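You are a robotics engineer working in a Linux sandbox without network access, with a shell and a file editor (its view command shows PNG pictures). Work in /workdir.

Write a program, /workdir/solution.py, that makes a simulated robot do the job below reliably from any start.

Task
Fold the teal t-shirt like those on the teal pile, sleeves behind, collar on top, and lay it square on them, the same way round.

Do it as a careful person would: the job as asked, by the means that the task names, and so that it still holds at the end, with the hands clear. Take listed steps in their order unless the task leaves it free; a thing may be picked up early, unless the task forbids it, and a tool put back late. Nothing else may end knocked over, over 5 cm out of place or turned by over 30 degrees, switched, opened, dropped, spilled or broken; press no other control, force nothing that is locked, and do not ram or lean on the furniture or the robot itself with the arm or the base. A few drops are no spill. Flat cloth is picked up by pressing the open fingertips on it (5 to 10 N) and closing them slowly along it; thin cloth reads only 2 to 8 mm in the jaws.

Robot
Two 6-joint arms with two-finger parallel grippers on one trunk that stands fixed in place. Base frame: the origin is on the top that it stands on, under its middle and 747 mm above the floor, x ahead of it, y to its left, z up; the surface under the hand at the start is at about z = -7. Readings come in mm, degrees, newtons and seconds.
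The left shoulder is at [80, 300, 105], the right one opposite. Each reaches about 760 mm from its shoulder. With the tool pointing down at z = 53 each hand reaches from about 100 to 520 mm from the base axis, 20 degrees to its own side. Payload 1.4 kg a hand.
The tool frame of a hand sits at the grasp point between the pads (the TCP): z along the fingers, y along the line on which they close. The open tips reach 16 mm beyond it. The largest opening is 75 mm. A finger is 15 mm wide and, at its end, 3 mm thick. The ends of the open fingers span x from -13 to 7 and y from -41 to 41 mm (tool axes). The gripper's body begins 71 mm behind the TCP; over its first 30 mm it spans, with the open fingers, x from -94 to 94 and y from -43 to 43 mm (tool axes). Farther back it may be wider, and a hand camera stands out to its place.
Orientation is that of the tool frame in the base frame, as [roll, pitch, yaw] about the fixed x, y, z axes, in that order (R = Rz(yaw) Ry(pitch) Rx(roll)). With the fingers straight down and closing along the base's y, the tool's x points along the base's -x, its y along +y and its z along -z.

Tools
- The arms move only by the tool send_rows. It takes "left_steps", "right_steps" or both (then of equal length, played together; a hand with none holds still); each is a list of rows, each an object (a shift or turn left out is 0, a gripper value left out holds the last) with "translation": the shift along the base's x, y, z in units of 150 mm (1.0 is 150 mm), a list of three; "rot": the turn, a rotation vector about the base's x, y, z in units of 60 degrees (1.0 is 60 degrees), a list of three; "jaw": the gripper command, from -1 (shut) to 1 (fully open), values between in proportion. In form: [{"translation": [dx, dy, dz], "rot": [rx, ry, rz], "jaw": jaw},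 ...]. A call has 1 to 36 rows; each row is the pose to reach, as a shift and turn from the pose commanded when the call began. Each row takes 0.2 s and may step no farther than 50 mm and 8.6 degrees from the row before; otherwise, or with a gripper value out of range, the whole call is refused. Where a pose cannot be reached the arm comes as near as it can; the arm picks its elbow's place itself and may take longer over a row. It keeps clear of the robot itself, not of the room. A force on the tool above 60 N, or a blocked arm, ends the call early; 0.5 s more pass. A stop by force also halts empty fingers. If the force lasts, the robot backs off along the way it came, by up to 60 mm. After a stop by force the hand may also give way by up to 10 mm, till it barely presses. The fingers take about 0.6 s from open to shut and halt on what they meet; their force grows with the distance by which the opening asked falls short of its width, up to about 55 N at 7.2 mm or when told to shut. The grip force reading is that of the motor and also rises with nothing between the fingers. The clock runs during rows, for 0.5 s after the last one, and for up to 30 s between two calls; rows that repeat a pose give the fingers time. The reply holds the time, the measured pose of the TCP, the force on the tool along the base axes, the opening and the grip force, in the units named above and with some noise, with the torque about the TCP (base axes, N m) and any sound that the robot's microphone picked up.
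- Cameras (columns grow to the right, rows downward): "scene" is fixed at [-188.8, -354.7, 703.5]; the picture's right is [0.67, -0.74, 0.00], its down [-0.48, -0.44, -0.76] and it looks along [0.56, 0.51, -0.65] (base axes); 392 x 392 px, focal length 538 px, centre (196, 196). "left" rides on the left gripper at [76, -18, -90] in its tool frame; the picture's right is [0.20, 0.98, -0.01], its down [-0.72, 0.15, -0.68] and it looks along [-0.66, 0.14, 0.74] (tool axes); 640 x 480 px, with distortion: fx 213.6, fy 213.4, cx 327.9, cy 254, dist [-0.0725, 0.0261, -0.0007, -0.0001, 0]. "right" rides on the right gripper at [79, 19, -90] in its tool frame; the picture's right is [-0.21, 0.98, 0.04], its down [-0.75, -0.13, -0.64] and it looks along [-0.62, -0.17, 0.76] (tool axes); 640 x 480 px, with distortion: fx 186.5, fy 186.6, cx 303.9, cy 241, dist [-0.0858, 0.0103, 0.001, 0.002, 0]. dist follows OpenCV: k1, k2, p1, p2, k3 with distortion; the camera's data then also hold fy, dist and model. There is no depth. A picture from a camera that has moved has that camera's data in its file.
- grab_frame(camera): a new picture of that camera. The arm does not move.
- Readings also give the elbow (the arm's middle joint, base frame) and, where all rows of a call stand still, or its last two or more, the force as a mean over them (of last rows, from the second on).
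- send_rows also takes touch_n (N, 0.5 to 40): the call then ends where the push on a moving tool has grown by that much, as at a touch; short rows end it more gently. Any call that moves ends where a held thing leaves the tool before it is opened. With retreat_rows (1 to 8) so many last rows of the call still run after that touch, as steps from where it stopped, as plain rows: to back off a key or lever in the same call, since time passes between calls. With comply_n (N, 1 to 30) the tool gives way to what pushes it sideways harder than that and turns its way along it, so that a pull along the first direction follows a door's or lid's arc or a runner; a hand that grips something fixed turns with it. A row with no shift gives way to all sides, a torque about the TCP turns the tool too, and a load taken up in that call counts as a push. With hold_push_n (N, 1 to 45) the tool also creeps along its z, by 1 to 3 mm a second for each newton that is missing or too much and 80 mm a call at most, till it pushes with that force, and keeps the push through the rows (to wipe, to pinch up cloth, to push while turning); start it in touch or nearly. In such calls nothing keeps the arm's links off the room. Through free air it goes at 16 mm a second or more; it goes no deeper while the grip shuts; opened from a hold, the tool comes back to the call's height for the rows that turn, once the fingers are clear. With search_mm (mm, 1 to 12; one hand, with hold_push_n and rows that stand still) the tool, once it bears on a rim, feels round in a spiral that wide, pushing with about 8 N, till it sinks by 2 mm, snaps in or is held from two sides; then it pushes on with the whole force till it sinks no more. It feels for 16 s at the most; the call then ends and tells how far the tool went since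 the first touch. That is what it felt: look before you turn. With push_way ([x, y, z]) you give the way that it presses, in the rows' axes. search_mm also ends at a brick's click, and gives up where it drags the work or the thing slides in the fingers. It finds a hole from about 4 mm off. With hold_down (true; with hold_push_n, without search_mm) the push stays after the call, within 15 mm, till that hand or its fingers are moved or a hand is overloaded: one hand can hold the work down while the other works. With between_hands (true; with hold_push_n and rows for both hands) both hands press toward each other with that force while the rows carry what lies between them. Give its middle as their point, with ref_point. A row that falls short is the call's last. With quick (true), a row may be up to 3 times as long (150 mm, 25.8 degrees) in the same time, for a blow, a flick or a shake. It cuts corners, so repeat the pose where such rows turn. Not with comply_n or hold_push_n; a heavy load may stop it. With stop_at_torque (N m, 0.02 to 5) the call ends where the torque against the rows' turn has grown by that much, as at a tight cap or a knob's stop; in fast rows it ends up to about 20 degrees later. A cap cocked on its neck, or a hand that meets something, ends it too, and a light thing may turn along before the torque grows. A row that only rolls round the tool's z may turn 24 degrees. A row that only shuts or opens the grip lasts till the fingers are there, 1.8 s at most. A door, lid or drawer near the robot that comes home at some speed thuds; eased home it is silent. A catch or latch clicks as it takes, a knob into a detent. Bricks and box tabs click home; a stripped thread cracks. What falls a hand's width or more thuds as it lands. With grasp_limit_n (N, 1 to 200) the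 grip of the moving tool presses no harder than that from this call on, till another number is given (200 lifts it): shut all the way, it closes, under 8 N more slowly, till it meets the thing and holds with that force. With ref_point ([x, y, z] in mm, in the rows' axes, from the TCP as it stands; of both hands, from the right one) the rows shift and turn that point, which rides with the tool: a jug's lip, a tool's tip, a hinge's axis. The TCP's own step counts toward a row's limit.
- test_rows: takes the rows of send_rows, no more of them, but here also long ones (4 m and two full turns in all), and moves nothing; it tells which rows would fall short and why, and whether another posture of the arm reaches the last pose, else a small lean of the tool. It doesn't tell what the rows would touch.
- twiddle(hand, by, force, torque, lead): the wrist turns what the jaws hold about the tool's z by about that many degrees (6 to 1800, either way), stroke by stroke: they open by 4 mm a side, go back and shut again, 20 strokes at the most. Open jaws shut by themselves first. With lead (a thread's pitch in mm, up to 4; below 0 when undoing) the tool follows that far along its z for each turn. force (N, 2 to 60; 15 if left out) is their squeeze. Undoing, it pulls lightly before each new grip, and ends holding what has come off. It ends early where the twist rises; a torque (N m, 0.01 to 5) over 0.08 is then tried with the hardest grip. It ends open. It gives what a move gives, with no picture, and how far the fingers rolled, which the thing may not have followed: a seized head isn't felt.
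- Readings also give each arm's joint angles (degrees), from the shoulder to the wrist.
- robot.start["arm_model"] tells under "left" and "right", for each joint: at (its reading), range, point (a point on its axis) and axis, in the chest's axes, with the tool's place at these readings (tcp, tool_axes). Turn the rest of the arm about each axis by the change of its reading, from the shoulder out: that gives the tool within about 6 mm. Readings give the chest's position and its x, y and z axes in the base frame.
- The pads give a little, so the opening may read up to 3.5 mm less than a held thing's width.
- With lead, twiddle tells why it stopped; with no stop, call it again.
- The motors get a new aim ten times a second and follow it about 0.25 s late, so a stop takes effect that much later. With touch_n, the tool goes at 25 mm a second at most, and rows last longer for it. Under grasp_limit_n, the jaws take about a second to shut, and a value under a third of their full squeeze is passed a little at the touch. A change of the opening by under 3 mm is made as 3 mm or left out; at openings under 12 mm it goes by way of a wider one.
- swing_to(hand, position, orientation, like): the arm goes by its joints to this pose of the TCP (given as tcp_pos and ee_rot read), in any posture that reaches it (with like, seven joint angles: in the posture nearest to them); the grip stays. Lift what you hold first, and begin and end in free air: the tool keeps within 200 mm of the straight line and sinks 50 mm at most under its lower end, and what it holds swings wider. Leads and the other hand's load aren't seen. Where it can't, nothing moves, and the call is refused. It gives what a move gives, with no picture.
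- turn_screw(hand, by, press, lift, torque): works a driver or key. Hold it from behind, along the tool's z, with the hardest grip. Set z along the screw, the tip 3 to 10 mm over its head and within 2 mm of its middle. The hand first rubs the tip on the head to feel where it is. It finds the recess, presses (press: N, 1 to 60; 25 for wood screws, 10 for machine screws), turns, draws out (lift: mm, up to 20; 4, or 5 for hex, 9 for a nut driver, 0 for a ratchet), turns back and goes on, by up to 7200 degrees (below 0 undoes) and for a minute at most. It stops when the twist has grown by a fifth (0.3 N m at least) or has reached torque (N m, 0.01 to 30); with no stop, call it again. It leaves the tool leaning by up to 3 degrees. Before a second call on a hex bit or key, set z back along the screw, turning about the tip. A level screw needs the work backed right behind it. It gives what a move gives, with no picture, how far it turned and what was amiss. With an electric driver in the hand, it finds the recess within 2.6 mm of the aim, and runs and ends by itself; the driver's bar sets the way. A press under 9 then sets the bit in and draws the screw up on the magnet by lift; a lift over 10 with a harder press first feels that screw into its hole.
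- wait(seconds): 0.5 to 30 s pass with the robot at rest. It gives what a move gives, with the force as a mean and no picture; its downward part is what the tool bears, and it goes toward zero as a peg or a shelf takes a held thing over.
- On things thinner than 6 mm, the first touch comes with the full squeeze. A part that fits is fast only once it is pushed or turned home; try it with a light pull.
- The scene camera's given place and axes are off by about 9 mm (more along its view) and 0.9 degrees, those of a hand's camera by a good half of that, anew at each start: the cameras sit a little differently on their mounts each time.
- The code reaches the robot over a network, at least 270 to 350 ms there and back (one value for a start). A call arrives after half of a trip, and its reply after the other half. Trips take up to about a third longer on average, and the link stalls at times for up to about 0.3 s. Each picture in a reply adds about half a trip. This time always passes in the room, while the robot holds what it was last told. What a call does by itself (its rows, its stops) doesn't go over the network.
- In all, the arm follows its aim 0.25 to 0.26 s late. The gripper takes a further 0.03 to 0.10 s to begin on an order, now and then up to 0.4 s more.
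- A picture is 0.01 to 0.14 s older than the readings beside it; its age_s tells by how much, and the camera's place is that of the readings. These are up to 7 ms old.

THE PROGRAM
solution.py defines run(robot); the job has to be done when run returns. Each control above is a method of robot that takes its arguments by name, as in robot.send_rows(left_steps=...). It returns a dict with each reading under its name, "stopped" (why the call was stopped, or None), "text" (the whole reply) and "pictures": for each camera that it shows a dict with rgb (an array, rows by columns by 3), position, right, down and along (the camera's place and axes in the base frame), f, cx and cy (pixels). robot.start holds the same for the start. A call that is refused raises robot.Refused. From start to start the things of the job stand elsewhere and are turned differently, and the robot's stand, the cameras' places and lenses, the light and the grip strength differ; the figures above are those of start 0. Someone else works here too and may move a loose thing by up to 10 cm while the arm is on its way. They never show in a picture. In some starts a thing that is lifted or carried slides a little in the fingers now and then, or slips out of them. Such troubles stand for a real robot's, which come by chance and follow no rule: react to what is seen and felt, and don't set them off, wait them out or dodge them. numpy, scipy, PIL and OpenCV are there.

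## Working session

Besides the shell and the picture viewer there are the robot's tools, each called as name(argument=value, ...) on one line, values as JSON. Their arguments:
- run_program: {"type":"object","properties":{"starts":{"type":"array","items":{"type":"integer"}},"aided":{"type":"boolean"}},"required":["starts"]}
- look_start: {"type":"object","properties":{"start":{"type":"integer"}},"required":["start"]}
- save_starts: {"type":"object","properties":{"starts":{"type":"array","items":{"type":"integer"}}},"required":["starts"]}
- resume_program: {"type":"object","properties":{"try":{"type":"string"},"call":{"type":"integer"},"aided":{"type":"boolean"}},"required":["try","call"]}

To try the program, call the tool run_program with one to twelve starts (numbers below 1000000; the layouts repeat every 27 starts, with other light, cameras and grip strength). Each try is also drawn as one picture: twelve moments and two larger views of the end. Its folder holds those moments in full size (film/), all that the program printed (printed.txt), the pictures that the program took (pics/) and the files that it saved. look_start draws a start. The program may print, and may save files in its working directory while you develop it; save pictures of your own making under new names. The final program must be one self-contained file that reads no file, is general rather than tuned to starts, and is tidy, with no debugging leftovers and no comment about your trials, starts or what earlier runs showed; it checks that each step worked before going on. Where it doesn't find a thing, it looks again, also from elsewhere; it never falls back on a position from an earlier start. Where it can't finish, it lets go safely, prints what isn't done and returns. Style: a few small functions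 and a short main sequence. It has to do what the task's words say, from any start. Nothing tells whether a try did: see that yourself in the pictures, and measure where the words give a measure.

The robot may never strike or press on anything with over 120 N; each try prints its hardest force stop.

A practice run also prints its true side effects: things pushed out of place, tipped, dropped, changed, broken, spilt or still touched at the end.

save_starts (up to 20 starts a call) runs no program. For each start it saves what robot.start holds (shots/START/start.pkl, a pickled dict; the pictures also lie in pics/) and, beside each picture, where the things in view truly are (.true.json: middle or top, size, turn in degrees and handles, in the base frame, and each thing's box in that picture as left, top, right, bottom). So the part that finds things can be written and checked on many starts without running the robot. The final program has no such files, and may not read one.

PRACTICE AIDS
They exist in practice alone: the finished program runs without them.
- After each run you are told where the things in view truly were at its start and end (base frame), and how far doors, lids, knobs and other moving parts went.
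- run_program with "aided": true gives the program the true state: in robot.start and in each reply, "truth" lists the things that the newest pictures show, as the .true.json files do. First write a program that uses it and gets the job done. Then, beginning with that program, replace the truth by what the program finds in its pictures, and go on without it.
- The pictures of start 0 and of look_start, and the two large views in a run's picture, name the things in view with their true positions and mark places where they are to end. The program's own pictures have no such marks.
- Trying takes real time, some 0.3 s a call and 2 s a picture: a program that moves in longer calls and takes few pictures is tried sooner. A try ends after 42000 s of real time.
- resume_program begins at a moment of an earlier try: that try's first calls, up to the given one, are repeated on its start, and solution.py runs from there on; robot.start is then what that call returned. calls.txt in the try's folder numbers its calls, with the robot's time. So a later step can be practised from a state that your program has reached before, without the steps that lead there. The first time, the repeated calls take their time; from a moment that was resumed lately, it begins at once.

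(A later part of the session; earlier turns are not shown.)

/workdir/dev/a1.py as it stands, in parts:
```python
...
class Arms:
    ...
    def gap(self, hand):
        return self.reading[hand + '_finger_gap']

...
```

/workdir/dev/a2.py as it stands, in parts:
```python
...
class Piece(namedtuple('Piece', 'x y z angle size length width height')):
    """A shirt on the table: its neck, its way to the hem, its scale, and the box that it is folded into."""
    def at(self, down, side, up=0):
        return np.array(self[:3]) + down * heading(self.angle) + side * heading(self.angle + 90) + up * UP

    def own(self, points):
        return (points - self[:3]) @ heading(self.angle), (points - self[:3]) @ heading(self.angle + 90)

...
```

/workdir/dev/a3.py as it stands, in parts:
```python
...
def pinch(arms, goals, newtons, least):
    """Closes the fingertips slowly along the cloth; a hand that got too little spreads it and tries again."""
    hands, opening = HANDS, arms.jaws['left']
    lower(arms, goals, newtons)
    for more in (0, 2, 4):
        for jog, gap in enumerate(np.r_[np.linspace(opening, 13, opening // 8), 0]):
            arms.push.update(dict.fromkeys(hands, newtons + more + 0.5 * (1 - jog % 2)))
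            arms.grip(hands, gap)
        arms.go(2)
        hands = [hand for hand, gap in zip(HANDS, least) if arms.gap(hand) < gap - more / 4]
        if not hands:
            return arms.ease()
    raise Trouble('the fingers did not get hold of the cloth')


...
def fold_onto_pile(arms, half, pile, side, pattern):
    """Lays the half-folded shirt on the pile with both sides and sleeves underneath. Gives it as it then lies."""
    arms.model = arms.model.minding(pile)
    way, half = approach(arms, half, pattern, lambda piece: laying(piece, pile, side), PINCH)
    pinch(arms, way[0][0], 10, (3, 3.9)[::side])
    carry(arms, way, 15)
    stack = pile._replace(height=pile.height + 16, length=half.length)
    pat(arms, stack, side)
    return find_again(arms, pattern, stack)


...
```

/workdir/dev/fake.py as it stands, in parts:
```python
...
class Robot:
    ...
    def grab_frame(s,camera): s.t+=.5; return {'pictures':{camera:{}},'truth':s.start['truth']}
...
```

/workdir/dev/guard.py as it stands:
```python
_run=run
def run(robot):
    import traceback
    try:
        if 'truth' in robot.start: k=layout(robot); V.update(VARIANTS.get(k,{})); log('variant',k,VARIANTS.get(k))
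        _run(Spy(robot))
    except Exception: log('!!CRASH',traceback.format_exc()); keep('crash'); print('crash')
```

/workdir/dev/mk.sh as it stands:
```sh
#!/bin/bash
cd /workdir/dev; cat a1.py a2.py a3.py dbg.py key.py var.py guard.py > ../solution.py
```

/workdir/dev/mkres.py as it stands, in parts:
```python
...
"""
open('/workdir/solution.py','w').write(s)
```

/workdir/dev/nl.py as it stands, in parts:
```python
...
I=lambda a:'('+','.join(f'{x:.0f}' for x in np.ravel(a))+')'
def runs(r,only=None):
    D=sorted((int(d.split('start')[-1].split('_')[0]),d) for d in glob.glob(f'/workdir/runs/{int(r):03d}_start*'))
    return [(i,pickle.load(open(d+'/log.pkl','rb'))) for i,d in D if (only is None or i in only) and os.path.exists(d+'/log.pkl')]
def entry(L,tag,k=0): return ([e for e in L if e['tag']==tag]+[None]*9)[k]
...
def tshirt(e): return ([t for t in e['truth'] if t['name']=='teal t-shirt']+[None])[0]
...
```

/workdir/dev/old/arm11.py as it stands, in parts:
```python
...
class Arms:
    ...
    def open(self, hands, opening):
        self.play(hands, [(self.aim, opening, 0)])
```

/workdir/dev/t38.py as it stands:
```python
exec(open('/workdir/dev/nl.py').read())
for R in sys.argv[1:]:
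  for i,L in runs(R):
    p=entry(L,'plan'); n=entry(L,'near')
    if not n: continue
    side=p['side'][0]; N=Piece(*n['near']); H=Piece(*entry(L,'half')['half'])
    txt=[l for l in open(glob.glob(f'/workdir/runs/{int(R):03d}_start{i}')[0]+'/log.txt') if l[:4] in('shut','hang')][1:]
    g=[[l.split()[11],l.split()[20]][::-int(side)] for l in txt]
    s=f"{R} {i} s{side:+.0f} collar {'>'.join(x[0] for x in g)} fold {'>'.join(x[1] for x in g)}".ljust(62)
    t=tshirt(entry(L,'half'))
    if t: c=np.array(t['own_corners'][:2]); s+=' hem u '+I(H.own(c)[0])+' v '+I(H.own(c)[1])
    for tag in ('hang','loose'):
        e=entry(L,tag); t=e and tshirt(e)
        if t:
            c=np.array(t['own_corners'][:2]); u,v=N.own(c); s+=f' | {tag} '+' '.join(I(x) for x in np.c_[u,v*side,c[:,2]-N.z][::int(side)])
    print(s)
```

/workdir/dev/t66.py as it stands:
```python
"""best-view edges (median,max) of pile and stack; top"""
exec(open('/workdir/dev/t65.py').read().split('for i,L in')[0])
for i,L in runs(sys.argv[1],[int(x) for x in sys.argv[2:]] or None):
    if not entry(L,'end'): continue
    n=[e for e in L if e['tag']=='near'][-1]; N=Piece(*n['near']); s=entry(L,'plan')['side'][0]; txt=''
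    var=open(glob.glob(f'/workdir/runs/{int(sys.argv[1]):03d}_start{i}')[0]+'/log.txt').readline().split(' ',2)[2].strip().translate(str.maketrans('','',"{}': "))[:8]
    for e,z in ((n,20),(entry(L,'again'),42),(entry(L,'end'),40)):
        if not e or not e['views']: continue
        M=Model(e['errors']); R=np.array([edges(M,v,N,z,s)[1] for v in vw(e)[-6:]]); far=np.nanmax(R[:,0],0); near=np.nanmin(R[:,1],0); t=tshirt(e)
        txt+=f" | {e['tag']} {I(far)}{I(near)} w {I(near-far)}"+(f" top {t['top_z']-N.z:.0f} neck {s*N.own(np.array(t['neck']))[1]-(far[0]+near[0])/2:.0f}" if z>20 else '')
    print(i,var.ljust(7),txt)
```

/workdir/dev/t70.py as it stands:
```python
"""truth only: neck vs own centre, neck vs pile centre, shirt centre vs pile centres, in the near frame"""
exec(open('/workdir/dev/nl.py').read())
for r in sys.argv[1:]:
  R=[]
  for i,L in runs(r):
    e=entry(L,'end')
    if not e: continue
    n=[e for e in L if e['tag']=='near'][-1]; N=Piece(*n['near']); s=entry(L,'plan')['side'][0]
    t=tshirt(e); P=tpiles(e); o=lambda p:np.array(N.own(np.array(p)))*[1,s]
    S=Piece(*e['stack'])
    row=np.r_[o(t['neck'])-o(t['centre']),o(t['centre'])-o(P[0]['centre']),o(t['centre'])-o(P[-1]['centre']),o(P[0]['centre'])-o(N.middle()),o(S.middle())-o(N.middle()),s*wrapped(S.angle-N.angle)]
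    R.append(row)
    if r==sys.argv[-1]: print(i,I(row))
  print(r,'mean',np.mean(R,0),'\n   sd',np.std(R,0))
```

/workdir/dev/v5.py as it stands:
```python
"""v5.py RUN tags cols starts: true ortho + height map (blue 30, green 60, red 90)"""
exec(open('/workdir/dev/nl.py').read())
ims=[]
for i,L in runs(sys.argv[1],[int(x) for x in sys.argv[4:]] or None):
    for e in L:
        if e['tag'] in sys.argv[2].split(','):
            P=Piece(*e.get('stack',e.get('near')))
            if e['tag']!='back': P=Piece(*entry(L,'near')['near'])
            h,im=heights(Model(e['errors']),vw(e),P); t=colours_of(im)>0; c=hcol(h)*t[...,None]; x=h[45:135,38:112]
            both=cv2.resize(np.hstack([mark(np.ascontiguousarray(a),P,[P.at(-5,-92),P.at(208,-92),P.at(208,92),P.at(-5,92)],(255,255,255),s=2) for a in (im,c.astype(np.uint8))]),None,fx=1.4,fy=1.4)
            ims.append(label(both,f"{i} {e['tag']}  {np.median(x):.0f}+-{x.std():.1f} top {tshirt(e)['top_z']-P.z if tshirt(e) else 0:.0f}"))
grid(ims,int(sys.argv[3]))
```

View /workdir/runs/039_start389832/film.png

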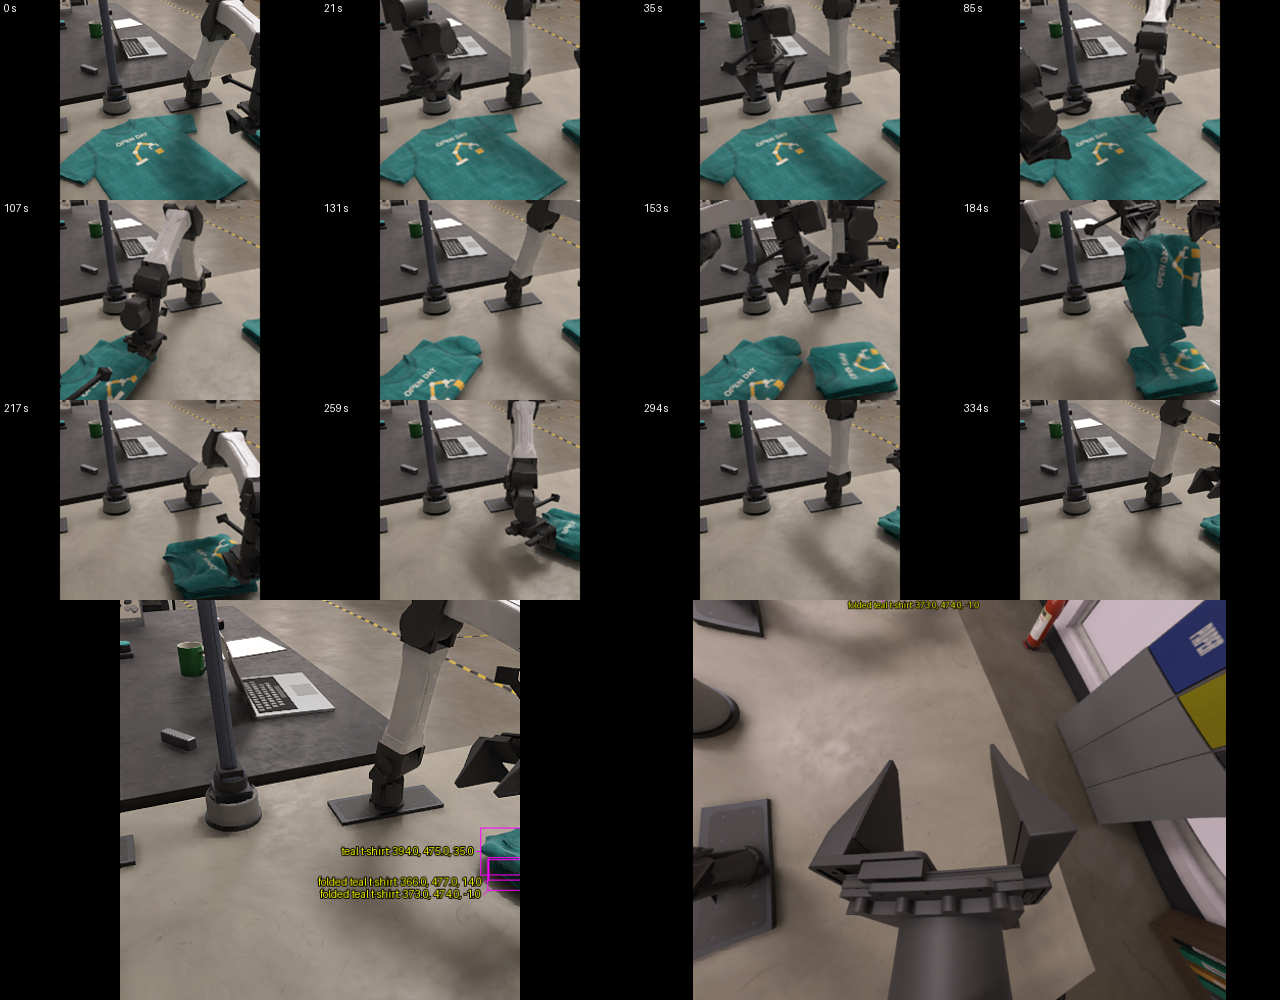

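```bash
cd /workdir/dev && export OMP_NUM_THREADS=1 && cat > t73.py <<'E'
"""half fold: hem corners while hanging (rel. to hands' line) and laid"""
exec(open('/workdir/dev/nl.py').read())
rows=[]
for R in sys.argv[1:]:
  for i,L in runs(R):
    p=entry(L,'plan'); h=entry(L,'half')
    if not h or not tshirt(h): continue
    side=int(p['side'][0]); H=Piece(*h['half']); G=Piece(*p['half']); S=Piece(*p['shirt'])
    c=np.array(tshirt(h)['own_corners'][:2]); u,v=H.own(c)
    t=tshirt(entry(L,'up')); s=''
    if t: c=np.array(t['own_corners'][:2]); a,b=G.own(c); s=' '.join(I(x) for x in np.c_[a+38,b,c[:,2]-G.z])
    txt=[l for l in open(f'/workdir/runs/{int(R):03d}_start{i}/log.txt') if l[:3]=='up '][0].split()
    rows.append((u[::side][1],f"{R} {i} L{i%27} turn {G.angle-S.angle:.0f} hem u {I(u)} v {I(v)} neck {I(G.own(H.at(0,0)))} | hang {s} gaps {txt[11]} {txt[20]} slant {txt[23]} {txt[24]}"))
rows.sort(); print(I([r[0] for r in rows]))
for r in rows[:6]+rows[len(rows)//2-3:len(rows)//2+3]+rows[-18:] if len(rows)>30 else rows: print(r[1])
E
python t73.py 25 27 28 29 32 35 36 38
```

```text
(-15,-11,-11,-8,-7,-4,-2,-2,-1,1,1,1,1,2,2,2,3,3,3,4,4,4,4,5,5,5,6,6,6,6,6,7,7,7,8,8,8,9,9,9,9,9,9,10,10,10,11,11,11,12,13,13,14,15,15,16,16,17,17,19,19,19,21,21,21,22,22,23,24,26,27,28,28,30,34,36,38,38,40,44,44,45,46,48,48,50,51,51,52,52,54,55,59,61,65,68)
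38 2192 L5 turn -4 hem u (-15,10) v (-161,159) neck (19,22) | hang (14,-160,37) (8,147,42) gaps 3.2 3.2 slant 24.1 -12.1
38 2219 L5 turn -5 hem u (-11,-2) v (-169,143) neck (23,14) | hang (26,-165,43) (21,138,46) gaps 3.5 3.1 slant 24.3 -11.2
27 1646 L26 turn 27 hem u (23,-11) v (-174,147) neck (1,-5) | hang (42,-165,48) (14,146,25) gaps 3.9 2.7 slant -40.4 46.5
38 2165 L5 turn -5 hem u (-8,5) v (-164,163) neck (18,9) | hang (18,-163,40) (26,143,42) gaps 3.5 4.2 slant 24.0 -11.3
29 1922 L5 turn -5 hem u (-7,5) v (-162,149) neck (18,12) | hang (31,-140,44) (16,142,43) gaps 3.6 3.7 slant 24.5 -11.0
29 1936 L19 turn -28 hem u (-4,-3) v (-163,164) neck (7,10) | hang (28,-160,34) (28,147,30) gaps 4.2 4.2 slant 18.9 17.4
29 1931 L14 turn 31 hem u (19,10) v (-167,154) neck (4,-10) | hang (51,-164,52) (19,143,33) gaps 3.6 3.4 slant -33.7 46.5
28 1894 L4 turn 36 hem u (13,11) v (-158,167) neck (9,-8) | hang (42,-161,52) (23,156,36) gaps 3.6 3.4 slant -36.1 48.3
27 1635 L15 turn 36 hem u (5,11) v (-160,165) neck (12,-22) | hang (34,-175,49) (23,148,33) gaps 3.6 3.6 slant -31.5 47.3
38 2368 L19 turn -28 hem u (11,9) v (-155,169) neck (14,11) | hang (52,-120,49) (24,152,42) gaps 3.8 3.6 slant 18.8 16.8
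35 2021 L23 turn 42 hem u (2,12) v (-153,166) neck (2,-17) | hang (35,-167,50) (26,156,37) gaps 3.3 3.3 slant -35.3 45.8
25 1626 L6 turn 25 hem u (19,13) v (-173,152) neck (9,0) | hang (43,-176,51) (19,141,28) gaps 3.7 3.5 slant -29.8 43.6
35 2003 L5 turn -5 hem u (40,14) v (-140,155) neck (22,20) | hang (34,-151,38) (19,146,44) gaps 3.7 3.1 slant 24.4 -11.6
28 1905 L15 turn 36 hem u (2,44) v (-167,116) neck (7,-10) | hang (36,-181,49) (22,135,22) gaps 3.8 3.5 slant -31.4 47.0
35 2008 L10 turn 34 hem u (8,44) v (-164,115) neck (5,-19) | hang (25,-169,51) (19,151,28) gaps 2.8 3.0 slant -35.9 47.7
36 2031 L6 turn 25 hem u (12,45) v (-177,130) neck (12,-11) | hang (39,-187,54) (33,129,20) gaps 4.0 2.7 slant -30.1 43.8
32 1958 L14 turn 31 hem u (9,46) v (-165,113) neck (12,-7) | hang (41,-170,52) (16,145,33) gaps 3.5 3.5 slant -33.7 46.6
32 1953 L9 turn 37 hem u (22,48) v (-162,160) neck (7,-20) | hang (63,-159,59) (18,145,34) gaps 3.4 3.8 slant -35.3 48.0
38 2428 L25 turn 34 hem u (33,48) v (-174,138) neck (6,2) | hang (43,-172,42) (64,103,47) gaps 3.9 4.0 slant -31.1 46.5
28 1912 L22 turn 32 hem u (10,50) v (-164,110) neck (9,4) | hang (35,-178,41) (20,146,37) gaps 3.7 3.7 slant -34.3 46.5
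35 2023 L25 turn 21 hem u (33,51) v (-159,130) neck (6,-10) | hang (68,-154,48) (62,117,43) gaps 3.7 3.5 slant -31.5 44.3
29 1921 L4 turn 36 hem u (-1,51) v (-150,137) neck (3,-10) | hang (19,-161,38) (20,161,38) gaps 3.8 4.3 slant -36.6 48.2
32 1944 L0 turn 41 hem u (8,52) v (-154,126) neck (3,4) | hang (27,-165,51) (25,157,41) gaps 3.4 3.4 slant -38.7 49.0
28 1904 L14 turn 31 hem u (3,52) v (-175,99) neck (10,-2) | hang (44,-175,52) (38,125,30) gaps 3.7 3.4 slant -34.0 46.5
38 2244 L3 turn 31 hem u (3,54) v (-154,160) neck (2,-4) | hang (23,-166,48) (20,148,30) gaps 3.5 3.7 slant -34.3 47.5
32 1966 L22 turn 31 hem u (22,55) v (-163,129) neck (16,9) | hang (42,-177,41) (62,116,38) gaps 3.0 3.1 slant -29.9 46.8
32 1945 L1 turn 38 hem u (7,59) v (-146,136) neck (6,-20) | hang (57,-156,54) (55,128,40) gaps 3.1 2.8 slant -28.7 49.7
27 1634 L14 turn 31 hem u (4,61) v (-178,103) neck (9,-5) | hang (29,-185,47) (9,139,17) gaps 4.1 4.1 slant -35.7 46.0
35 2000 L2 turn 44 hem u (17,65) v (-160,124) neck (-1,-11) | hang (36,-165,54) (19,152,37) gaps 3.1 2.9 slant -30.3 47.3
27 1645 L25 turn 35 hem u (15,68) v (-174,120) neck (10,5) | hang (48,-172,43) (57,116,40) gaps 3.8 4.0 slant -30.4 46.8
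```

```bash
cd /workdir && cp dev/old/a3_036.py dev/a3.py; sed -n 44,112p runs/039_start389832/calls.txt | awk '{printf "%s:%s%s ",$1,$2,($4=="grab_frame"?"g":"")}'; cat > solution.py <<'E'
def run(robot):
    print(robot.start['left_finger_gap'], robot.start['right_finger_gap'], robot.start['left_tcp_pos'], robot.start['right_tcp_pos'])
    for c in ('left', 'right', 'scene'):
        r = robot.grab_frame(camera=c)
    print([{k: v for k, v in t.items() if k != 'box'} for t in r['truth'] if t['name'] == 'teal t-shirt'])
E
```

```text
44:120.2g 45:120.6g 46:124.5 47:124.7g 48:125.2g 49:130.8 50:131.0g 51:131.5g 52:133.3 53:134.9 54:137.6 55:143.6 56:150.1 57:153.1 58:153.4g 59:153.8g 60:157.7 61:158.0g 62:158.4g 63:162.2 64:162.5g 65:163.0g 66:167.6 67:167.9g 68:168.3g 69:170.3 70:172.0 71:176.0 72:183.9 73:186.6 74:190.6 75:194.8 76:196.8 77:198.9 78:205.1 79:208.5 80:212.6 81:217.0 82:221.1 83:227.8 84:230.8 85:231.1g 86:231.6g 87:235.6 88:235.9g 89:236.3g 90:240.2 91:240.4g 92:240.9g 93:246.5 94:248.1 95:256.6 96:259.5 97:262.9 98:263.2g 99:263.7g 100:267.5 101:267.8g 102:268.2g 103:272.0 104:272.3g 105:272.8g 106:279.4 107:282.1 108:283.8 109:290.8 110:294.3 111:294.6g 112:295.0g 
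```

resume_program(try="039_start389832", call=71, aided=true)

```text
start 389832: the program ran to its end; ended at 177 s after 3 calls; force stops 0; side effects: od pile was pushed out of place; od pile is still touched; od tee is still touched; picture: runs/040_start389832/film.png
truly, at the start (base frame, mm): teal t-shirt middle [316.0, 39.0, -6.0], its own corners (two of the hem, then the upper outer ends) [[586.0, -54.0, -6.0], [490.0, 265.0, -6.0], [134.0, 248.0, -5.0], [279.0, -235.0, -5.0]], the middle of its top edge [122.0, -19.0, -6.0], 100% lying open; folded teal t-shirt middle [367.0, 472.0, 22.0]; folded teal t-shirt middle [374.0, 467.0, 2.0]
truly, at the end (base frame, mm): teal t-shirt middle [374.0, -107.0, 0.0], its own corners (two of the hem, then the upper outer ends) [[403.0, -299.0, -6.0], [202.0, -81.0, -5.0], [260.0, 37.0, -7.0], [497.0, -271.0, -7.0]], the middle of its top edge [281.0, -165.0, -1.0], 51% lying open; folded teal t-shirt middle [423.0, 176.0, 20.0]; folded teal t-shirt middle [428.0, 184.0, 1.0]
4.7 4.0 [393.8, 3.3, 12.3] [259.4, -74.9, 18.5]
[{'name': 'teal t-shirt', 'centre': [374.0, -107.0, 0.0], 'corners': [[313.0, 66.0, 4.0], [202.0, -81.0, -5.0], [403.0, -299.0, -6.0], [545.0, -211.0, 4.0]], 'top_z': 22.0, 'own_corners': [[403.0, -299.0, -6.0], [202.0, -81.0, -5.0], [260.0, 37.0, -7.0], [497.0, -271.0, -7.0]], 'lies_open': 0.51, 'neck': [281.0, -165.0, -1.0]}]
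```

resume_program(try="039_start389832", call=72, aided=true)

```text
start 389832: the program ran to its end; ended at 185 s after 3 calls; force stops 0; side effects: od pile was pushed out of place; od tee is still touched; picture: runs/041_start389832/film.png
truly, at the start (base frame, mm): teal t-shirt middle [316.0, 39.0, -6.0], its own corners (two of the hem, then the upper outer ends) [[586.0, -54.0, -6.0], [490.0, 265.0, -6.0], [134.0, 248.0, -5.0], [279.0, -235.0, -5.0]], the middle of its top edge [122.0, -19.0, -6.0], 100% lying open; folded teal t-shirt middle [367.0, 472.0, 22.0]; folded teal t-shirt middle [374.0, 467.0, 2.0]
truly, at the end (base frame, mm): teal t-shirt middle [322.0, 211.0, 216.0], its own corners (two of the hem, then the upper outer ends) [[289.0, 237.0, 31.0], [265.0, 239.0, 148.0], [284.0, 158.0, 204.0], [371.0, 149.0, 40.0]], the middle of its top edge [294.0, 92.0, 278.0], 15% lying open; folded teal t-shirt middle [423.0, 177.0, 20.0]; folded teal t-shirt middle [427.0, 184.0, 1.0]
4.3 3.6 [309.9, 274.4, 345.1] [280.7, 128.7, 363.0]
[{'name': 'teal t-shirt', 'centre': [322.0, 211.0, 216.0], 'corners': [[302.0, 292.0, 281.0], [283.0, 87.0, 235.0], [304.0, 80.0, 333.0], [402.0, 278.0, 117.0]], 'top_z': 355.0, 'own_corners': [[289.0, 236.0, 31.0], [265.0, 239.0, 148.0], [285.0, 158.0, 204.0], [371.0, 149.0, 40.0]], 'lies_open': 0.15, 'neck': [294.0, 92.0, 278.0]}]
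```

```bash
cd /workdir && cp dev/old/final_037.py solution.py; cd dev && export OMP_NUM_THREADS=1 && cat > t74.py <<'E'
"""second pinch: gaps vs lower layer held, sorted by first collar gap"""
exec(open('/workdir/dev/nl.py').read())
rows=[]; first=[]
for R in sys.argv[1:]:
  for i,L in runs(R):
    p=entry(L,'plan'); h=entry(L,'hang')
    if not h or not tshirt(h): continue
    side=int(p['side'][0]); N=Piece(*[e for e in L if e['tag']=='near'][-1]['near'])
    T=[l.split() for l in open(f'/workdir/runs/{int(R):03d}_start{i}/log.txt')]; k=[t[0] for t in T].index('half')
    first+=[float(t[j]) for t in T[:k] if t[0]=='shut' for j in (11,20)]
    T=[t for t in T[k:] if t[0] in('shut','hang')]; g=[[t[11],t[20]][::-side] for t in T]; o=9*(side>0)
    u,v=N.own(np.array(tshirt(h)['own_corners'][:2])); e=entry(L,'end'); t=e and tshirt(e)
    rows.append((float(g[0][0]),len(g),f"{R} {i} s{side:+d} collar {'>'.join(x[0] for x in g)} fold {'>'.join(x[1] for x in g)} hem {I(u[::side])} err {T[0][7+o]} Fz {T[0][9+o]} slant {T[0][23+(side>0)]}"+(f" top {t['top_z']-N.z:.0f} open {t['lies_open']}" if t else '')))
rows.sort(); print(np.array([r[0] for r in rows])); print('single layer',np.percentile(first,[0,5,25,50,75,90,95,100]))
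for r in rows:
    if r[0]<4.75 or r[1]>2: print(r[2])
E
python t74.py 22 23 24 25 27 28 29 32 35 36 38
```

```text
[3.8 3.8 4.  4.  4.  4.1 4.1 4.2 4.2 4.2 4.2 4.3 4.3 4.4 4.4 4.4 4.4 4.5 4.5 4.5 4.6 4.6 4.6 4.6 4.6 4.6 4.6 4.8 4.8 4.8 4.8 4.8 4.8 4.9 4.9 5.  5.  5.  5.  5.  5.  5.  5.  5.  5.  5.1 5.1 5.1 5.1
 5.1 5.1 5.2 5.2 5.2 5.2 5.2 5.3 5.3 5.3 5.3 5.3 5.3 5.4 5.5 5.5 5.6 5.6 5.6 5.7 5.7 5.9 5.9 5.9 5.9 5.9 6.  6.  6.  6.  6.  6.1 6.1 6.1 6.1 6.1 6.1 6.2 6.2 6.2 6.2 6.2 6.2 6.2 6.2 6.3 6.3 6.3 6.3
 6.3 6.4 6.4 6.4 6.4 6.5 6.5 6.5 6.5 6.5 6.6 6.6 6.6 6.7 6.7 6.7 6.8 6.9 7.  7.  7.  7.1 7.1 7.2 7.3 7.8 7.9 8.1 8.3 8.4 8.7 8.9 9. ]
single layer [2.5 3.  3.4 3.7 4.  4.3 4.5 5.1]
28 1896 s+1 collar 3.8>5.1>4.6 fold 3.2>3.2>3.0 hem (-9,2) err (1,6,4) Fz 12.4 slant 0.2 top 57 open 0.29
35 2008 s+1 collar 3.8>4.5>4.0 fold 5.0>5.0>4.5 hem (29,15) err (1,8,5) Fz 17.6 slant -1.1 top 58 open 0.28
27 1635 s+1 collar 4.0>3.6 fold 4.6>4.0 hem (54,28) err (1,4,6) Fz 13.0 slant 0.4 top 72 open 0.26
28 1893 s+1 collar 4.0>3.6 fold 4.8>4.4 hem (51,15) err (1,2,4) Fz 12.3 slant 0.5 top 65 open 0.28
35 2021 s+1 collar 4.0>4.0 fold 6.9>5.9 hem (20,18) err (2,3,4) Fz 18.7 slant 0.7 top 62 open 0.27
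25 1626 s+1 collar 4.1>3.7 fold 5.3>4.7 hem (10,17) err (2,5,3) Fz 18.0 slant 0.2 top 56 open 0.3
32 1966 s+1 collar 4.1>3.3 fold 4.7>4.3 hem (12,14) err (1,6,4) Fz 16.8 slant -0.7 top 53 open 0.27
22 1102 s+1 collar 4.2>3.8 fold 8.8>7.7 hem (34,38) err (13,1,5) Fz 18.2 slant 2.5 top 63 open 0.3
24 1094 s+1 collar 4.2>3.8 fold 5.9>4.2 hem (69,35) err (1,1,0) Fz 16.2 slant 0.3 top 66 open 0.31
24 1095 s+1 collar 4.2>3.8 fold 6.1>4.4 hem (68,27) err (3,5,5) Fz 19.2 slant -1.1 top 64 open 0.33
36 2034 s+1 collar 4.2>3.8 fold 4.9>4.6 hem (9,21) err (1,2,6) Fz 12.3 slant 0.6 top 68 open 0.25
24 1102 s+1 collar 4.3>3.8 fold 5.9>4.6 hem (39,17) err (3,5,3) Fz 14.8 slant 0.5 top 52 open 0.32
25 1628 s+1 collar 4.3>4.0 fold 4.3>3.6 hem (18,7) err (1,4,3) Fz 17.3 slant -0.0 top 50 open 0.3
27 1634 s+1 collar 4.4>4.1 fold 6.7>4.4 hem (-3,78) err (4,-2,2) Fz 15.7 slant 1.9 top 58 open 0.27
28 1899 s+1 collar 4.4>4.0 fold 6.2>5.2 hem (19,26) err (5,2,4) Fz 17.0 slant 0.9 top 69 open 0.26
29 1931 s+1 collar 4.4>3.9 fold 6.8>4.7 hem (60,24) err (1,2,2) Fz 15.3 slant 0.3 top 61 open 0.28
32 1947 s+1 collar 4.4>4.1 fold 6.3>5.2 hem (20,30) err (2,1,4) Fz 11.2 slant 0.6 top 63 open 0.25
23 1094 s+1 collar 4.5>4.2 fold 8.8>3.8 hem (12,30) err (1,2,1) Fz 15.1 slant 0.5 top 68 open 0.26
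23 1095 s+1 collar 4.5>4.2 fold 6.1>4.5 hem (41,16) err (2,4,5) Fz 17.9 slant -0.4 top 68 open 0.3
29 1921 s+1 collar 4.5>4.0 fold 6.5>6.0 hem (21,68) err (-1,5,4) Fz 18.0 slant -0.5 top 60 open 0.27
23 1092 s+1 collar 4.6>4.1 fold 6.8>4.3 hem (37,21) err (1,2,-0) Fz 14.4 slant 0.1 top 52 open 0.32
24 1097 s+1 collar 4.6>4.0 fold 5.1>4.5 hem (13,10) err (1,2,3) Fz 16.3 slant 0.3 top 62 open 0.29
24 1100 s+1 collar 4.6>4.2 fold 5.0>4.2 hem (18,8) err (0,3,2) Fz 15.4 slant -0.3 top 51 open 0.32
25 1639 s-1 collar 4.6>4.4 fold 4.4>4.1 hem (23,5) err (1,-3,6) Fz 13.2 slant -1.4 top 56 open 0.3
32 1953 s+1 collar 4.6>4.2 fold 6.3>4.8 hem (8,27) err (3,4,5) Fz 13.7 slant 0.5 top 66 open 0.25
32 1956 s+1 collar 4.6>4.2 fold 4.8>4.2 hem (2,11) err (0,2,-1) Fz 13.4 slant 0.2 top 52 open 0.29
36 2031 s+1 collar 4.6>3.8 fold 4.6>4.3 hem (42,49) err (-1,7,4) Fz 15.0 slant -0.9 top 65 open 0.24
```

```bash
cd /workdir/dev && sed -i 's/(3, 3.9)\[::side\]/(3, 4.55)[::side]/' a3.py && ./mk.sh && python - <<'E'
s=open('/workdir/solution.py').read()
a="if arms.gap(hand) < gap - more / 4]"; assert s.count(a)==1
open('/workdir/solution.py','w').write(s.replace(a,"if arms.gap(hand) < gap - more / 4 + 1.7 * (gap > 4 and not more)]"))
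print([2700+l for l in (6,33,14,22,25,10,15,3,9,16,19,13)])
E
diff old/a3_036.py a3.py
```

```text
[2706, 2733, 2714, 2722, 2725, 2710, 2715, 2703, 2709, 2716, 2719, 2713]
264c264
<     pinch(arms, way[0][0], 10, (3, 3.9)[::side])
---
>     pinch(arms, way[0][0], 10, (3, 4.55)[::side])
```

run_program(starts=[2706,2733,2714,2722,2725,2710,2715,2703,2709,2716,2719,2713], aided=true)

```text
start 2706: the program ran to its end; ended at 313 s after 132 calls; force stops 0; side effects: none; picture: runs/042_start2706/film.png
truly, at the start (base frame, mm): teal t-shirt middle [316.0, 39.0, -6.0], its own corners (two of the hem, then the upper outer ends) [[586.0, -54.0, -6.0], [490.0, 265.0, -6.0], [134.0, 248.0, -5.0], [279.0, -235.0, -5.0]], the middle of its top edge [122.0, -19.0, -6.0], 100% lying open; folded teal t-shirt middle [367.0, 472.0, 22.0]; folded teal t-shirt middle [374.0, 467.0, 2.0]
truly, at the end (base frame, mm): teal t-shirt middle [364.0, 490.0, 34.0], its own corners (two of the hem, then the upper outer ends) [[276.0, 473.0, 23.0], [276.0, 520.0, 40.0], [375.0, 438.0, 31.0], [310.0, 524.0, 21.0]], the middle of its top edge [270.0, 460.0, 32.0], 26% lying open; folded teal t-shirt middle [371.0, 490.0, 15.0]; folded teal t-shirt middle [378.0, 488.0, 0.0]

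start 2733: the program ran to its end; ended at 326 s after 135 calls; force stops 0; side effects: none; picture: runs/042_start2733/film.png
truly, at the start (base frame, mm): teal t-shirt middle [316.0, 39.0, -6.0], its own corners (two of the hem, then the upper outer ends) [[586.0, -54.0, -6.0], [490.0, 265.0, -6.0], [134.0, 248.0, -5.0], [279.0, -235.0, -5.0]], the middle of its top edge [122.0, -19.0, -6.0], 100% lying open; folded teal t-shirt middle [367.0, 472.0, 22.0]; folded teal t-shirt middle [374.0, 467.0, 2.0]
truly, at the end (base frame, mm): teal t-shirt middle [382.0, 482.0, 32.0], its own corners (two of the hem, then the upper outer ends) [[293.0, 459.0, 24.0], [256.0, 483.0, 16.0], [386.0, 420.0, 32.0], [353.0, 503.0, 22.0]], the middle of its top edge [281.0, 456.0, 30.0], 27% lying open; folded teal t-shirt middle [381.0, 482.0, 14.0]; folded teal t-shirt middle [390.0, 481.0, -1.0]

start 2714: the program ran to its end; ended at 324 s after 136 calls; force stops 0; side effects: none; picture: runs/042_start2714/film.png
truly, at the start (base frame, mm): teal t-shirt middle [357.0, 45.0, -5.0], its own corners (two of the hem, then the upper outer ends) [[615.0, -77.0, -6.0], [555.0, 251.0, -5.0], [199.0, 272.0, -5.0], [291.0, -224.0, -5.0]], the middle of its top edge [158.0, 8.0, -6.0], 100% lying open; folded teal t-shirt middle [386.0, 462.0, 23.0]; folded teal t-shirt middle [394.0, 459.0, 3.0]
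truly, at the end (base frame, mm): teal t-shirt middle [394.0, 470.0, 34.0], its own corners (two of the hem, then the upper outer ends) [[307.0, 465.0, 22.0], [298.0, 443.0, 24.0], [410.0, 416.0, 31.0], [339.0, 461.0, 28.0]], the middle of its top edge [297.0, 423.0, 32.0], 26% lying open; folded teal t-shirt middle [393.0, 470.0, 15.0]; folded teal t-shirt middle [401.0, 470.0, 0.0]

start 2722: the program ran to its end; ended at 299 s after 125 calls; force stops 0; side effects: none; picture: runs/042_start2722/film.png
truly, at the start (base frame, mm): teal t-shirt middle [317.0, 49.0, -5.0], its own corners (two of the hem, then the upper outer ends) [[575.0, -73.0, -5.0], [515.0, 254.0, -5.0], [159.0, 277.0, -4.0], [249.0, -219.0, -4.0]], the middle of its top edge [117.0, 13.0, -5.0], 100% lying open; folded teal t-shirt middle [326.0, 431.0, 23.0]; folded teal t-shirt middle [332.0, 425.0, 3.0]
truly, at the end (base frame, mm): teal t-shirt middle [326.0, 415.0, 35.0], its own corners (two of the hem, then the upper outer ends) [[255.0, 445.0, 24.0], [231.0, 412.0, 31.0], [307.0, 359.0, 32.0], [281.0, 440.0, 26.0]], the middle of its top edge [202.0, 414.0, 34.0], 26% lying open; folded teal t-shirt middle [309.0, 422.0, 15.0]; folded teal t-shirt middle [316.0, 419.0, 0.0]

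start 2725: the program ran to its end; ended at 302 s after 133 calls; force stops 0; side effects: none; picture: runs/042_start2725/film.png
truly, at the start (base frame, mm): teal t-shirt middle [303.0, 36.0, -3.0], its own corners (two of the hem, then the upper outer ends) [[555.0, -98.0, -4.0], [453.0, 133.0, 5.0], [160.0, 274.0, -4.0], [222.0, -226.0, -4.0]], the middle of its top edge [103.0, 13.0, -4.0], 100% lying open; folded teal t-shirt middle [366.0, 373.0, 24.0]; folded teal t-shirt middle [374.0, 369.0, 4.0]
truly, at the end (base frame, mm): teal t-shirt middle [376.0, 374.0, 35.0], its own corners (two of the hem, then the upper outer ends) [[288.0, 349.0, 26.0], [309.0, 387.0, 29.0], [384.0, 313.0, 35.0], [316.0, 383.0, 25.0]], the middle of its top edge [279.0, 339.0, 35.0], 25% lying open; folded teal t-shirt middle [377.0, 379.0, 16.0]; folded teal t-shirt middle [387.0, 379.0, 1.0]

start 2710: the program ran to its end; ended at 327 s after 133 calls; force stops 0; side effects: none; picture: runs/042_start2710/film.png
truly, at the start (base frame, mm): teal t-shirt middle [323.0, -27.0, -1.0], its own corners (two of the hem, then the upper outer ends) [[576.0, -159.0, -1.0], [529.0, 171.0, -1.0], [174.0, 207.0, 0.0], [247.0, -292.0, -1.0]], the middle of its top edge [123.0, -56.0, -1.0], 100% lying open; folded teal t-shirt middle [394.0, 439.0, 27.0]; folded teal t-shirt middle [398.0, 432.0, 7.0]
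truly, at the end (base frame, mm): teal t-shirt middle [411.0, 443.0, 39.0], its own corners (two of the hem, then the upper outer ends) [[320.0, 471.0, 29.0], [314.0, 474.0, 31.0], [396.0, 389.0, 37.0], [357.0, 447.0, 38.0]], the middle of its top edge [308.0, 454.0, 34.0], 26% lying open; folded teal t-shirt middle [412.0, 446.0, 19.0]; folded teal t-shirt middle [418.0, 442.0, 4.0]

start 2715: the program ran to its end; ended at 333 s after 137 calls; force stops 0; side effects: none; picture: runs/042_start2715/film.png
truly, at the start (base frame, mm): teal t-shirt middle [299.0, -16.0, -5.0], its own corners (two of the hem, then the upper outer ends) [[546.0, -158.0, -5.0], [512.0, 173.0, -5.0], [159.0, 223.0, -4.0], [211.0, -279.0, -4.0]], the middle of its top edge [97.0, -37.0, -5.0], 100% lying open; folded teal t-shirt middle [392.0, 394.0, 23.0]; folded teal t-shirt middle [400.0, 391.0, 3.0]
truly, at the end (base frame, mm): teal t-shirt middle [393.0, 396.0, 34.0], its own corners (two of the hem, then the upper outer ends) [[297.0, 362.0, 27.0], [296.0, 363.0, 30.0], [416.0, 339.0, 33.0], [351.0, 424.0, 22.0]], the middle of its top edge [290.0, 357.0, 38.0], 26% lying open; folded teal t-shirt middle [394.0, 397.0, 15.0]; folded teal t-shirt middle [402.0, 396.0, 0.0]

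start 2703: the program ran to its end; ended at 393 s after 162 calls; force stops 0; side effects: none; picture: runs/042_start2703/film.png
truly, at the start (base frame, mm): teal t-shirt middle [359.0, 56.0, 1.0], its own corners (two of the hem, then the upper outer ends) [[618.0, -64.0, 1.0], [556.0, 263.0, 1.0], [200.0, 283.0, 2.0], [294.0, -213.0, 2.0]], the middle of its top edge [160.0, 18.0, 1.0], 100% lying open; folded teal t-shirt middle [419.0, 488.0, 29.0]; folded teal t-shirt middle [427.0, 486.0, 9.0]
truly, at the end (base frame, mm): teal t-shirt middle [437.0, 483.0, 39.0], its own corners (two of the hem, then the upper outer ends) [[370.0, 446.0, 29.0], [337.0, 433.0, 33.0], [445.0, 419.0, 38.0], [391.0, 498.0, 28.0]], the middle of its top edge [341.0, 423.0, 38.0], 28% lying open; folded teal t-shirt middle [426.0, 482.0, 20.0]; folded teal t-shirt middle [434.0, 482.0, 6.0]

start 2709: the program ran to its end; ended at 287 s after 124 calls; force stops 0; side effects: none; picture: runs/042_start2709/film.png
truly, at the start (base frame, mm): teal t-shirt middle [392.0, -12.0, -2.0], its own corners (two of the hem, then the upper outer ends) [[638.0, -156.0, -2.0], [607.0, 175.0, -2.0], [254.0, 229.0, -1.0], [301.0, -273.0, -1.0]], the middle of its top edge [190.0, -30.0, -2.0], 100% lying open; folded teal t-shirt middle [357.0, 432.0, 26.0]; folded teal t-shirt middle [366.0, 433.0, 6.0]
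truly, at the end (base frame, mm): teal t-shirt middle [358.0, 431.0, 37.0], its own corners (two of the hem, then the upper outer ends) [[289.0, 375.0, 28.0], [270.0, 372.0, 35.0], [386.0, 390.0, 33.0], [291.0, 442.0, 29.0]], the middle of its top edge [281.0, 353.0, 37.0], 27% lying open; folded teal t-shirt middle [352.0, 428.0, 17.0]; folded teal t-shirt middle [361.0, 429.0, 3.0]

start 2716: the program ran to its end; ended at 232 s after 100 calls; force stops 0; side effects: none; picture: runs/042_start2716/film.png
truly, at the start (base frame, mm): teal t-shirt middle [482.0, -331.0, -4.0], its own corners (two of the hem, then the upper outer ends) [[746.0, -223.0, -5.0], [464.0, -47.0, -4.0], [208.0, -294.0, -3.0], [635.0, -562.0, -4.0]], the middle of its top edge [375.0, -503.0, -5.0], 100% lying open; folded teal t-shirt middle [253.0, 39.0, 23.0]; folded teal t-shirt middle [261.0, 41.0, 3.0]
truly, at the end (base frame, mm): teal t-shirt middle [253.0, 49.0, 35.0], its own corners (two of the hem, then the upper outer ends) [[185.0, -25.0, 29.0], [195.0, 5.0, 26.0], [287.0, 2.0, 31.0], [210.0, 61.0, 24.0]], the middle of its top edge [196.0, -45.0, 40.0], 27% lying open; folded teal t-shirt middle [252.0, 40.0, 17.0]; folded teal t-shirt middle [260.0, 41.0, 1.0]

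start 2719: the program ran to its end; ended at 289 s after 123 calls; force stops 0; side effects: none; picture: runs/042_start2719/film.png
truly, at the start (base frame, mm): teal t-shirt middle [327.0, -19.0, 0.0], its own corners (two of the hem, then the upper outer ends) [[558.0, -187.0, 0.0], [560.0, 146.0, 0.0], [214.0, 234.0, 1.0], [211.0, -270.0, 1.0]], the middle of its top edge [125.0, -18.0, 0.0], 100% lying open; folded teal t-shirt middle [375.0, 420.0, 28.0]; folded teal t-shirt middle [372.0, 412.0, 8.0]
truly, at the end (base frame, mm): teal t-shirt middle [364.0, 406.0, 38.0], its own corners (two of the hem, then the upper outer ends) [[272.0, 481.0, 31.0], [307.0, 462.0, 28.0], [311.0, 378.0, 28.0], [374.0, 472.0, 37.0]], the middle of its top edge [301.0, 502.0, 36.0], 27% lying open; folded teal t-shirt middle [367.0, 417.0, 20.0]; folded teal t-shirt middle [365.0, 412.0, 5.0]

start 2713: the program ran to its end; ended at 290 s after 122 calls; force stops 0; side effects: none; picture: runs/042_start2713/film.png
truly, at the start (base frame, mm): teal t-shirt middle [301.0, -10.0, 1.0], its own corners (two of the hem, then the upper outer ends) [[543.0, -157.0, 0.0], [515.0, 175.0, 0.0], [187.0, 121.0, 10.0], [200.0, -266.0, 0.0]], the middle of its top edge [103.0, -18.0, 0.0], 100% lying open; folded teal t-shirt middle [395.0, 347.0, 28.0]; folded teal t-shirt middle [401.0, 341.0, 8.0]
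truly, at the end (base frame, mm): teal t-shirt middle [380.0, 356.0, 38.0], its own corners (two of the hem, then the upper outer ends) [[299.0, 354.0, 35.0], [300.0, 368.0, 31.0], [357.0, 294.0, 39.0], [386.0, 383.0, 27.0]], the middle of its top edge [271.0, 342.0, 40.0], 26% lying open; folded teal t-shirt middle [371.0, 352.0, 20.0]; folded teal t-shirt middle [379.0, 348.0, 5.0]
```

```bash
cd /workdir/dev && export OMP_NUM_THREADS=1 && python t38.py 42 && python t74.py 42 | tail -n +3 && python t70.py 42 && python t66.py 42 | cut -c1-140; grep -h '!!' ../runs/042*/log.txt | cut -c1-200; cat ../runs/042*/printed.txt; timeout 400 python v5.py 42 end 3
```

```text
42 2703 s+1 collar 6.0>5.4>4.8 fold 6.4>6.4>5.2                hem u (7,2) v (-160,163) | hang (14,133,124) (17,119,294) | loose (37,18,34) (3,30,40)
42 2706 s+1 collar 6.8>4.9 fold 4.4>3.9                        hem u (19,41) v (-181,101) | hang (-22,111,120) (38,93,352) | loose (-1,19,30) (28,57,47)
42 2709 s+1 collar 5.2>6.2>4.8 fold 4.3>4.3>3.6                hem u (20,32) v (-166,140) | hang (9,124,121) (22,108,313) | loose (24,20,37) (9,33,47)
42 2710 s+1 collar 6.8>4.4 fold 4.0>3.6                        hem u (5,-2) v (-148,153) | hang (29,154,96) (14,128,298) | loose (14,34,42) (0,45,46)
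42 2713 s+1 collar 6.3>4.5 fold 5.9>4.9                        hem u (14,31) v (-157,154) | hang (24,129,114) (48,107,305) | loose (28,8,31) (32,26,41)
42 2714 s+1 collar 4.2>4.2>3.8 fold 4.2>4.2>3.8                hem u (13,-6) v (-182,144) | hang (9,136,102) (21,118,297) | loose (25,46,38) (0,30,39)
42 2715 s+1 collar 5.1>6.2>4.8 fold 3.5>3.5>3.3                hem u (-6,-3) v (-162,161) | hang (-1,137,118) (7,127,288) | loose (0,19,38) (-5,18,44)
42 2716 s+1 collar 7.0>6.2 fold 4.8>3.9                        hem u (-9,44) v (-150,150) | hang (4,131,102) (44,145,310) | loose (10,24,39) (40,32,37)
42 2719 s-1 collar 6.1>5.0>4.6 fold 3.8>3.8>3.6                hem u (4,8) v (-157,166) | hang (13,137,100) (-8,116,300) | loose (34,24,41) (-2,37,41)
42 2722 s+1 collar 4.0>5.0>4.6 fold 3.6>3.6>3.3                hem u (18,58) v (-169,116) | hang (52,142,92) (41,122,275) | loose (54,30,33) (28,3,39)
42 2725 s+1 collar 7.4>6.7 fold 4.1>3.7                        hem u (28,61) v (-163,111) | hang (9,116,108) (58,98,312) | loose (10,11,37) (45,35,38)
42 2733 s+1 collar 5.0>5.0>4.6 fold 5.0>5.0>4.5                hem u (11,4) v (-174,124) | hang (5,122,108) (-5,113,310) | loose (11,10,32) (-15,39,30)
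42 2722 s+1 collar 4.0>5.0>4.6 fold 3.6>3.6>3.3 hem (52,41) err (0,6,3) Fz 15.8 slant -0.7 top 61 open 0.27
42 2714 s+1 collar 4.2>4.2>3.8 fold 4.2>4.2>3.8 hem (9,21) err (-2,0,2) Fz 12.8 slant 0.5 top 60 open 0.27
42 2733 s+1 collar 5.0>5.0>4.6 fold 5.0>5.0>4.5 hem (5,-5) err (1,3,4) Fz 14.9 slant 0.1 top 54 open 0.27
42 2715 s+1 collar 5.1>6.2>4.8 fold 3.5>3.5>3.3 hem (-1,7) err (4,6,6) Fz 16.7 slant 0.1 top 66 open 0.26
42 2709 s+1 collar 5.2>6.2>4.8 fold 4.3>4.3>3.6 hem (9,22) err (-2,5,6) Fz 10.9 slant 0.0 top 59 open 0.26
42 2703 s+1 collar 6.0>5.4>4.8 fold 6.4>6.4>5.2 hem (14,17) err (1,4,3) Fz 14.4 slant 0.2 top 60 open 0.28
42 2719 s-1 collar 6.1>5.0>4.6 fold 3.8>3.8>3.6 hem (13,-8) err (2,-3,6) Fz 15.9 slant -1.3 top 58 open 0.28
2703 (-114,10,11,-3,3,0,-3,9,3,8,1)
2706 (-104,5,-7,3,-14,8,-2,-2,-7,8,-4)
2709 (-110,3,7,-1,-1,4,0,6,-0,3,-2)
2710 (-106,0,0,-3,-8,2,1,16,-2,5,-2)
2713 (-109,-7,10,5,3,9,-4,2,1,9,1)
2714 (-109,8,-0,1,-8,6,-4,3,-5,8,-5)
2715 (-109,6,-2,1,-10,5,-2,6,-5,7,-2)
2716 (-110,-3,8,4,3,10,-6,2,4,2,-1)
2719 (-114,3,7,8,3,4,-2,-5,-3,1,-3)
2722 (-123,12,17,-9,9,-5,1,0,1,6,-2)
2725 (-102,9,-3,-3,-13,2,-2,-5,-8,5,-3)
2733 (-105,8,2,0,-6,5,-3,-1,-0,9,-2)
42 mean [-109.6    4.5    4.3    0.2   -3.3    4.1   -2.2    2.8   -1.8    5.9   -1.9] 
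   sd [5.2 5.4 6.6 4.2 7.2 4.  2.  5.9 3.7 2.7 1.7]
2703 None     | near (-88,-88)(88,96) w (175,184) | end (-94,-96)(96,98) w (190,193) top 60 neck 15
2706 None     | near (-84,-86)(86,94) w (171,180) | end (-78,-84)(96,100) w (175,184) top 66 neck -3
2709 None     | near (-86,-86)(88,94) w (174,181) | end (-82,-85)(92,96) w (175,181) top 59 neck 3
2710 None     | near (-84,-86)(88,97) w (172,184) | end (-82,-92)(92,96) w (174,188) top 64 neck 8
2713 None     | near (-88,-90)(84,92) w (172,183) | end (-84,-88)(98,100) w (182,188) top 60 neck -7
2714 None     | near (-88,-88)(88,96) w (175,185) | end (-84,-86)(96,100) w (179,187) top 60 neck 7
2715 None     | near (-88,-88)(86,96) w (174,185) | end (-80,-82)(96,98) w (176,179) top 66 neck 5
2716 None     | again (-82,-84)(86,88) w (168,173) top 8 neck -397 | end (-86,-92)(92,100) w (179,191) top 60 neck 0
2719 None     | near (-96,-104)(88,92) w (184,195) | end (-90,-94)(96,104) w (187,199) top 58 neck 3
2722 None     | near (-82,-84)(88,100) w (171,184) | end (-84,-88)(94,99) w (179,188) top 61 neck -1
2725 None     | near (-86,-88)(86,92) w (172,181) | end (-88,-92)(90,92) w (178,185) top 64 neck -0
2733 None     | near (-84,-86)(88,96) w (172,182) | end (-84,-87)(96,100) w (179,187) top 54 neck 1
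!!STOP 201.3 None left hand out of reach, approached as far as the arm can: row 34 (row 34: joint 4 at its end (1 is at the shoulder); short by 7.0 mm and 2.0 degrees)
```

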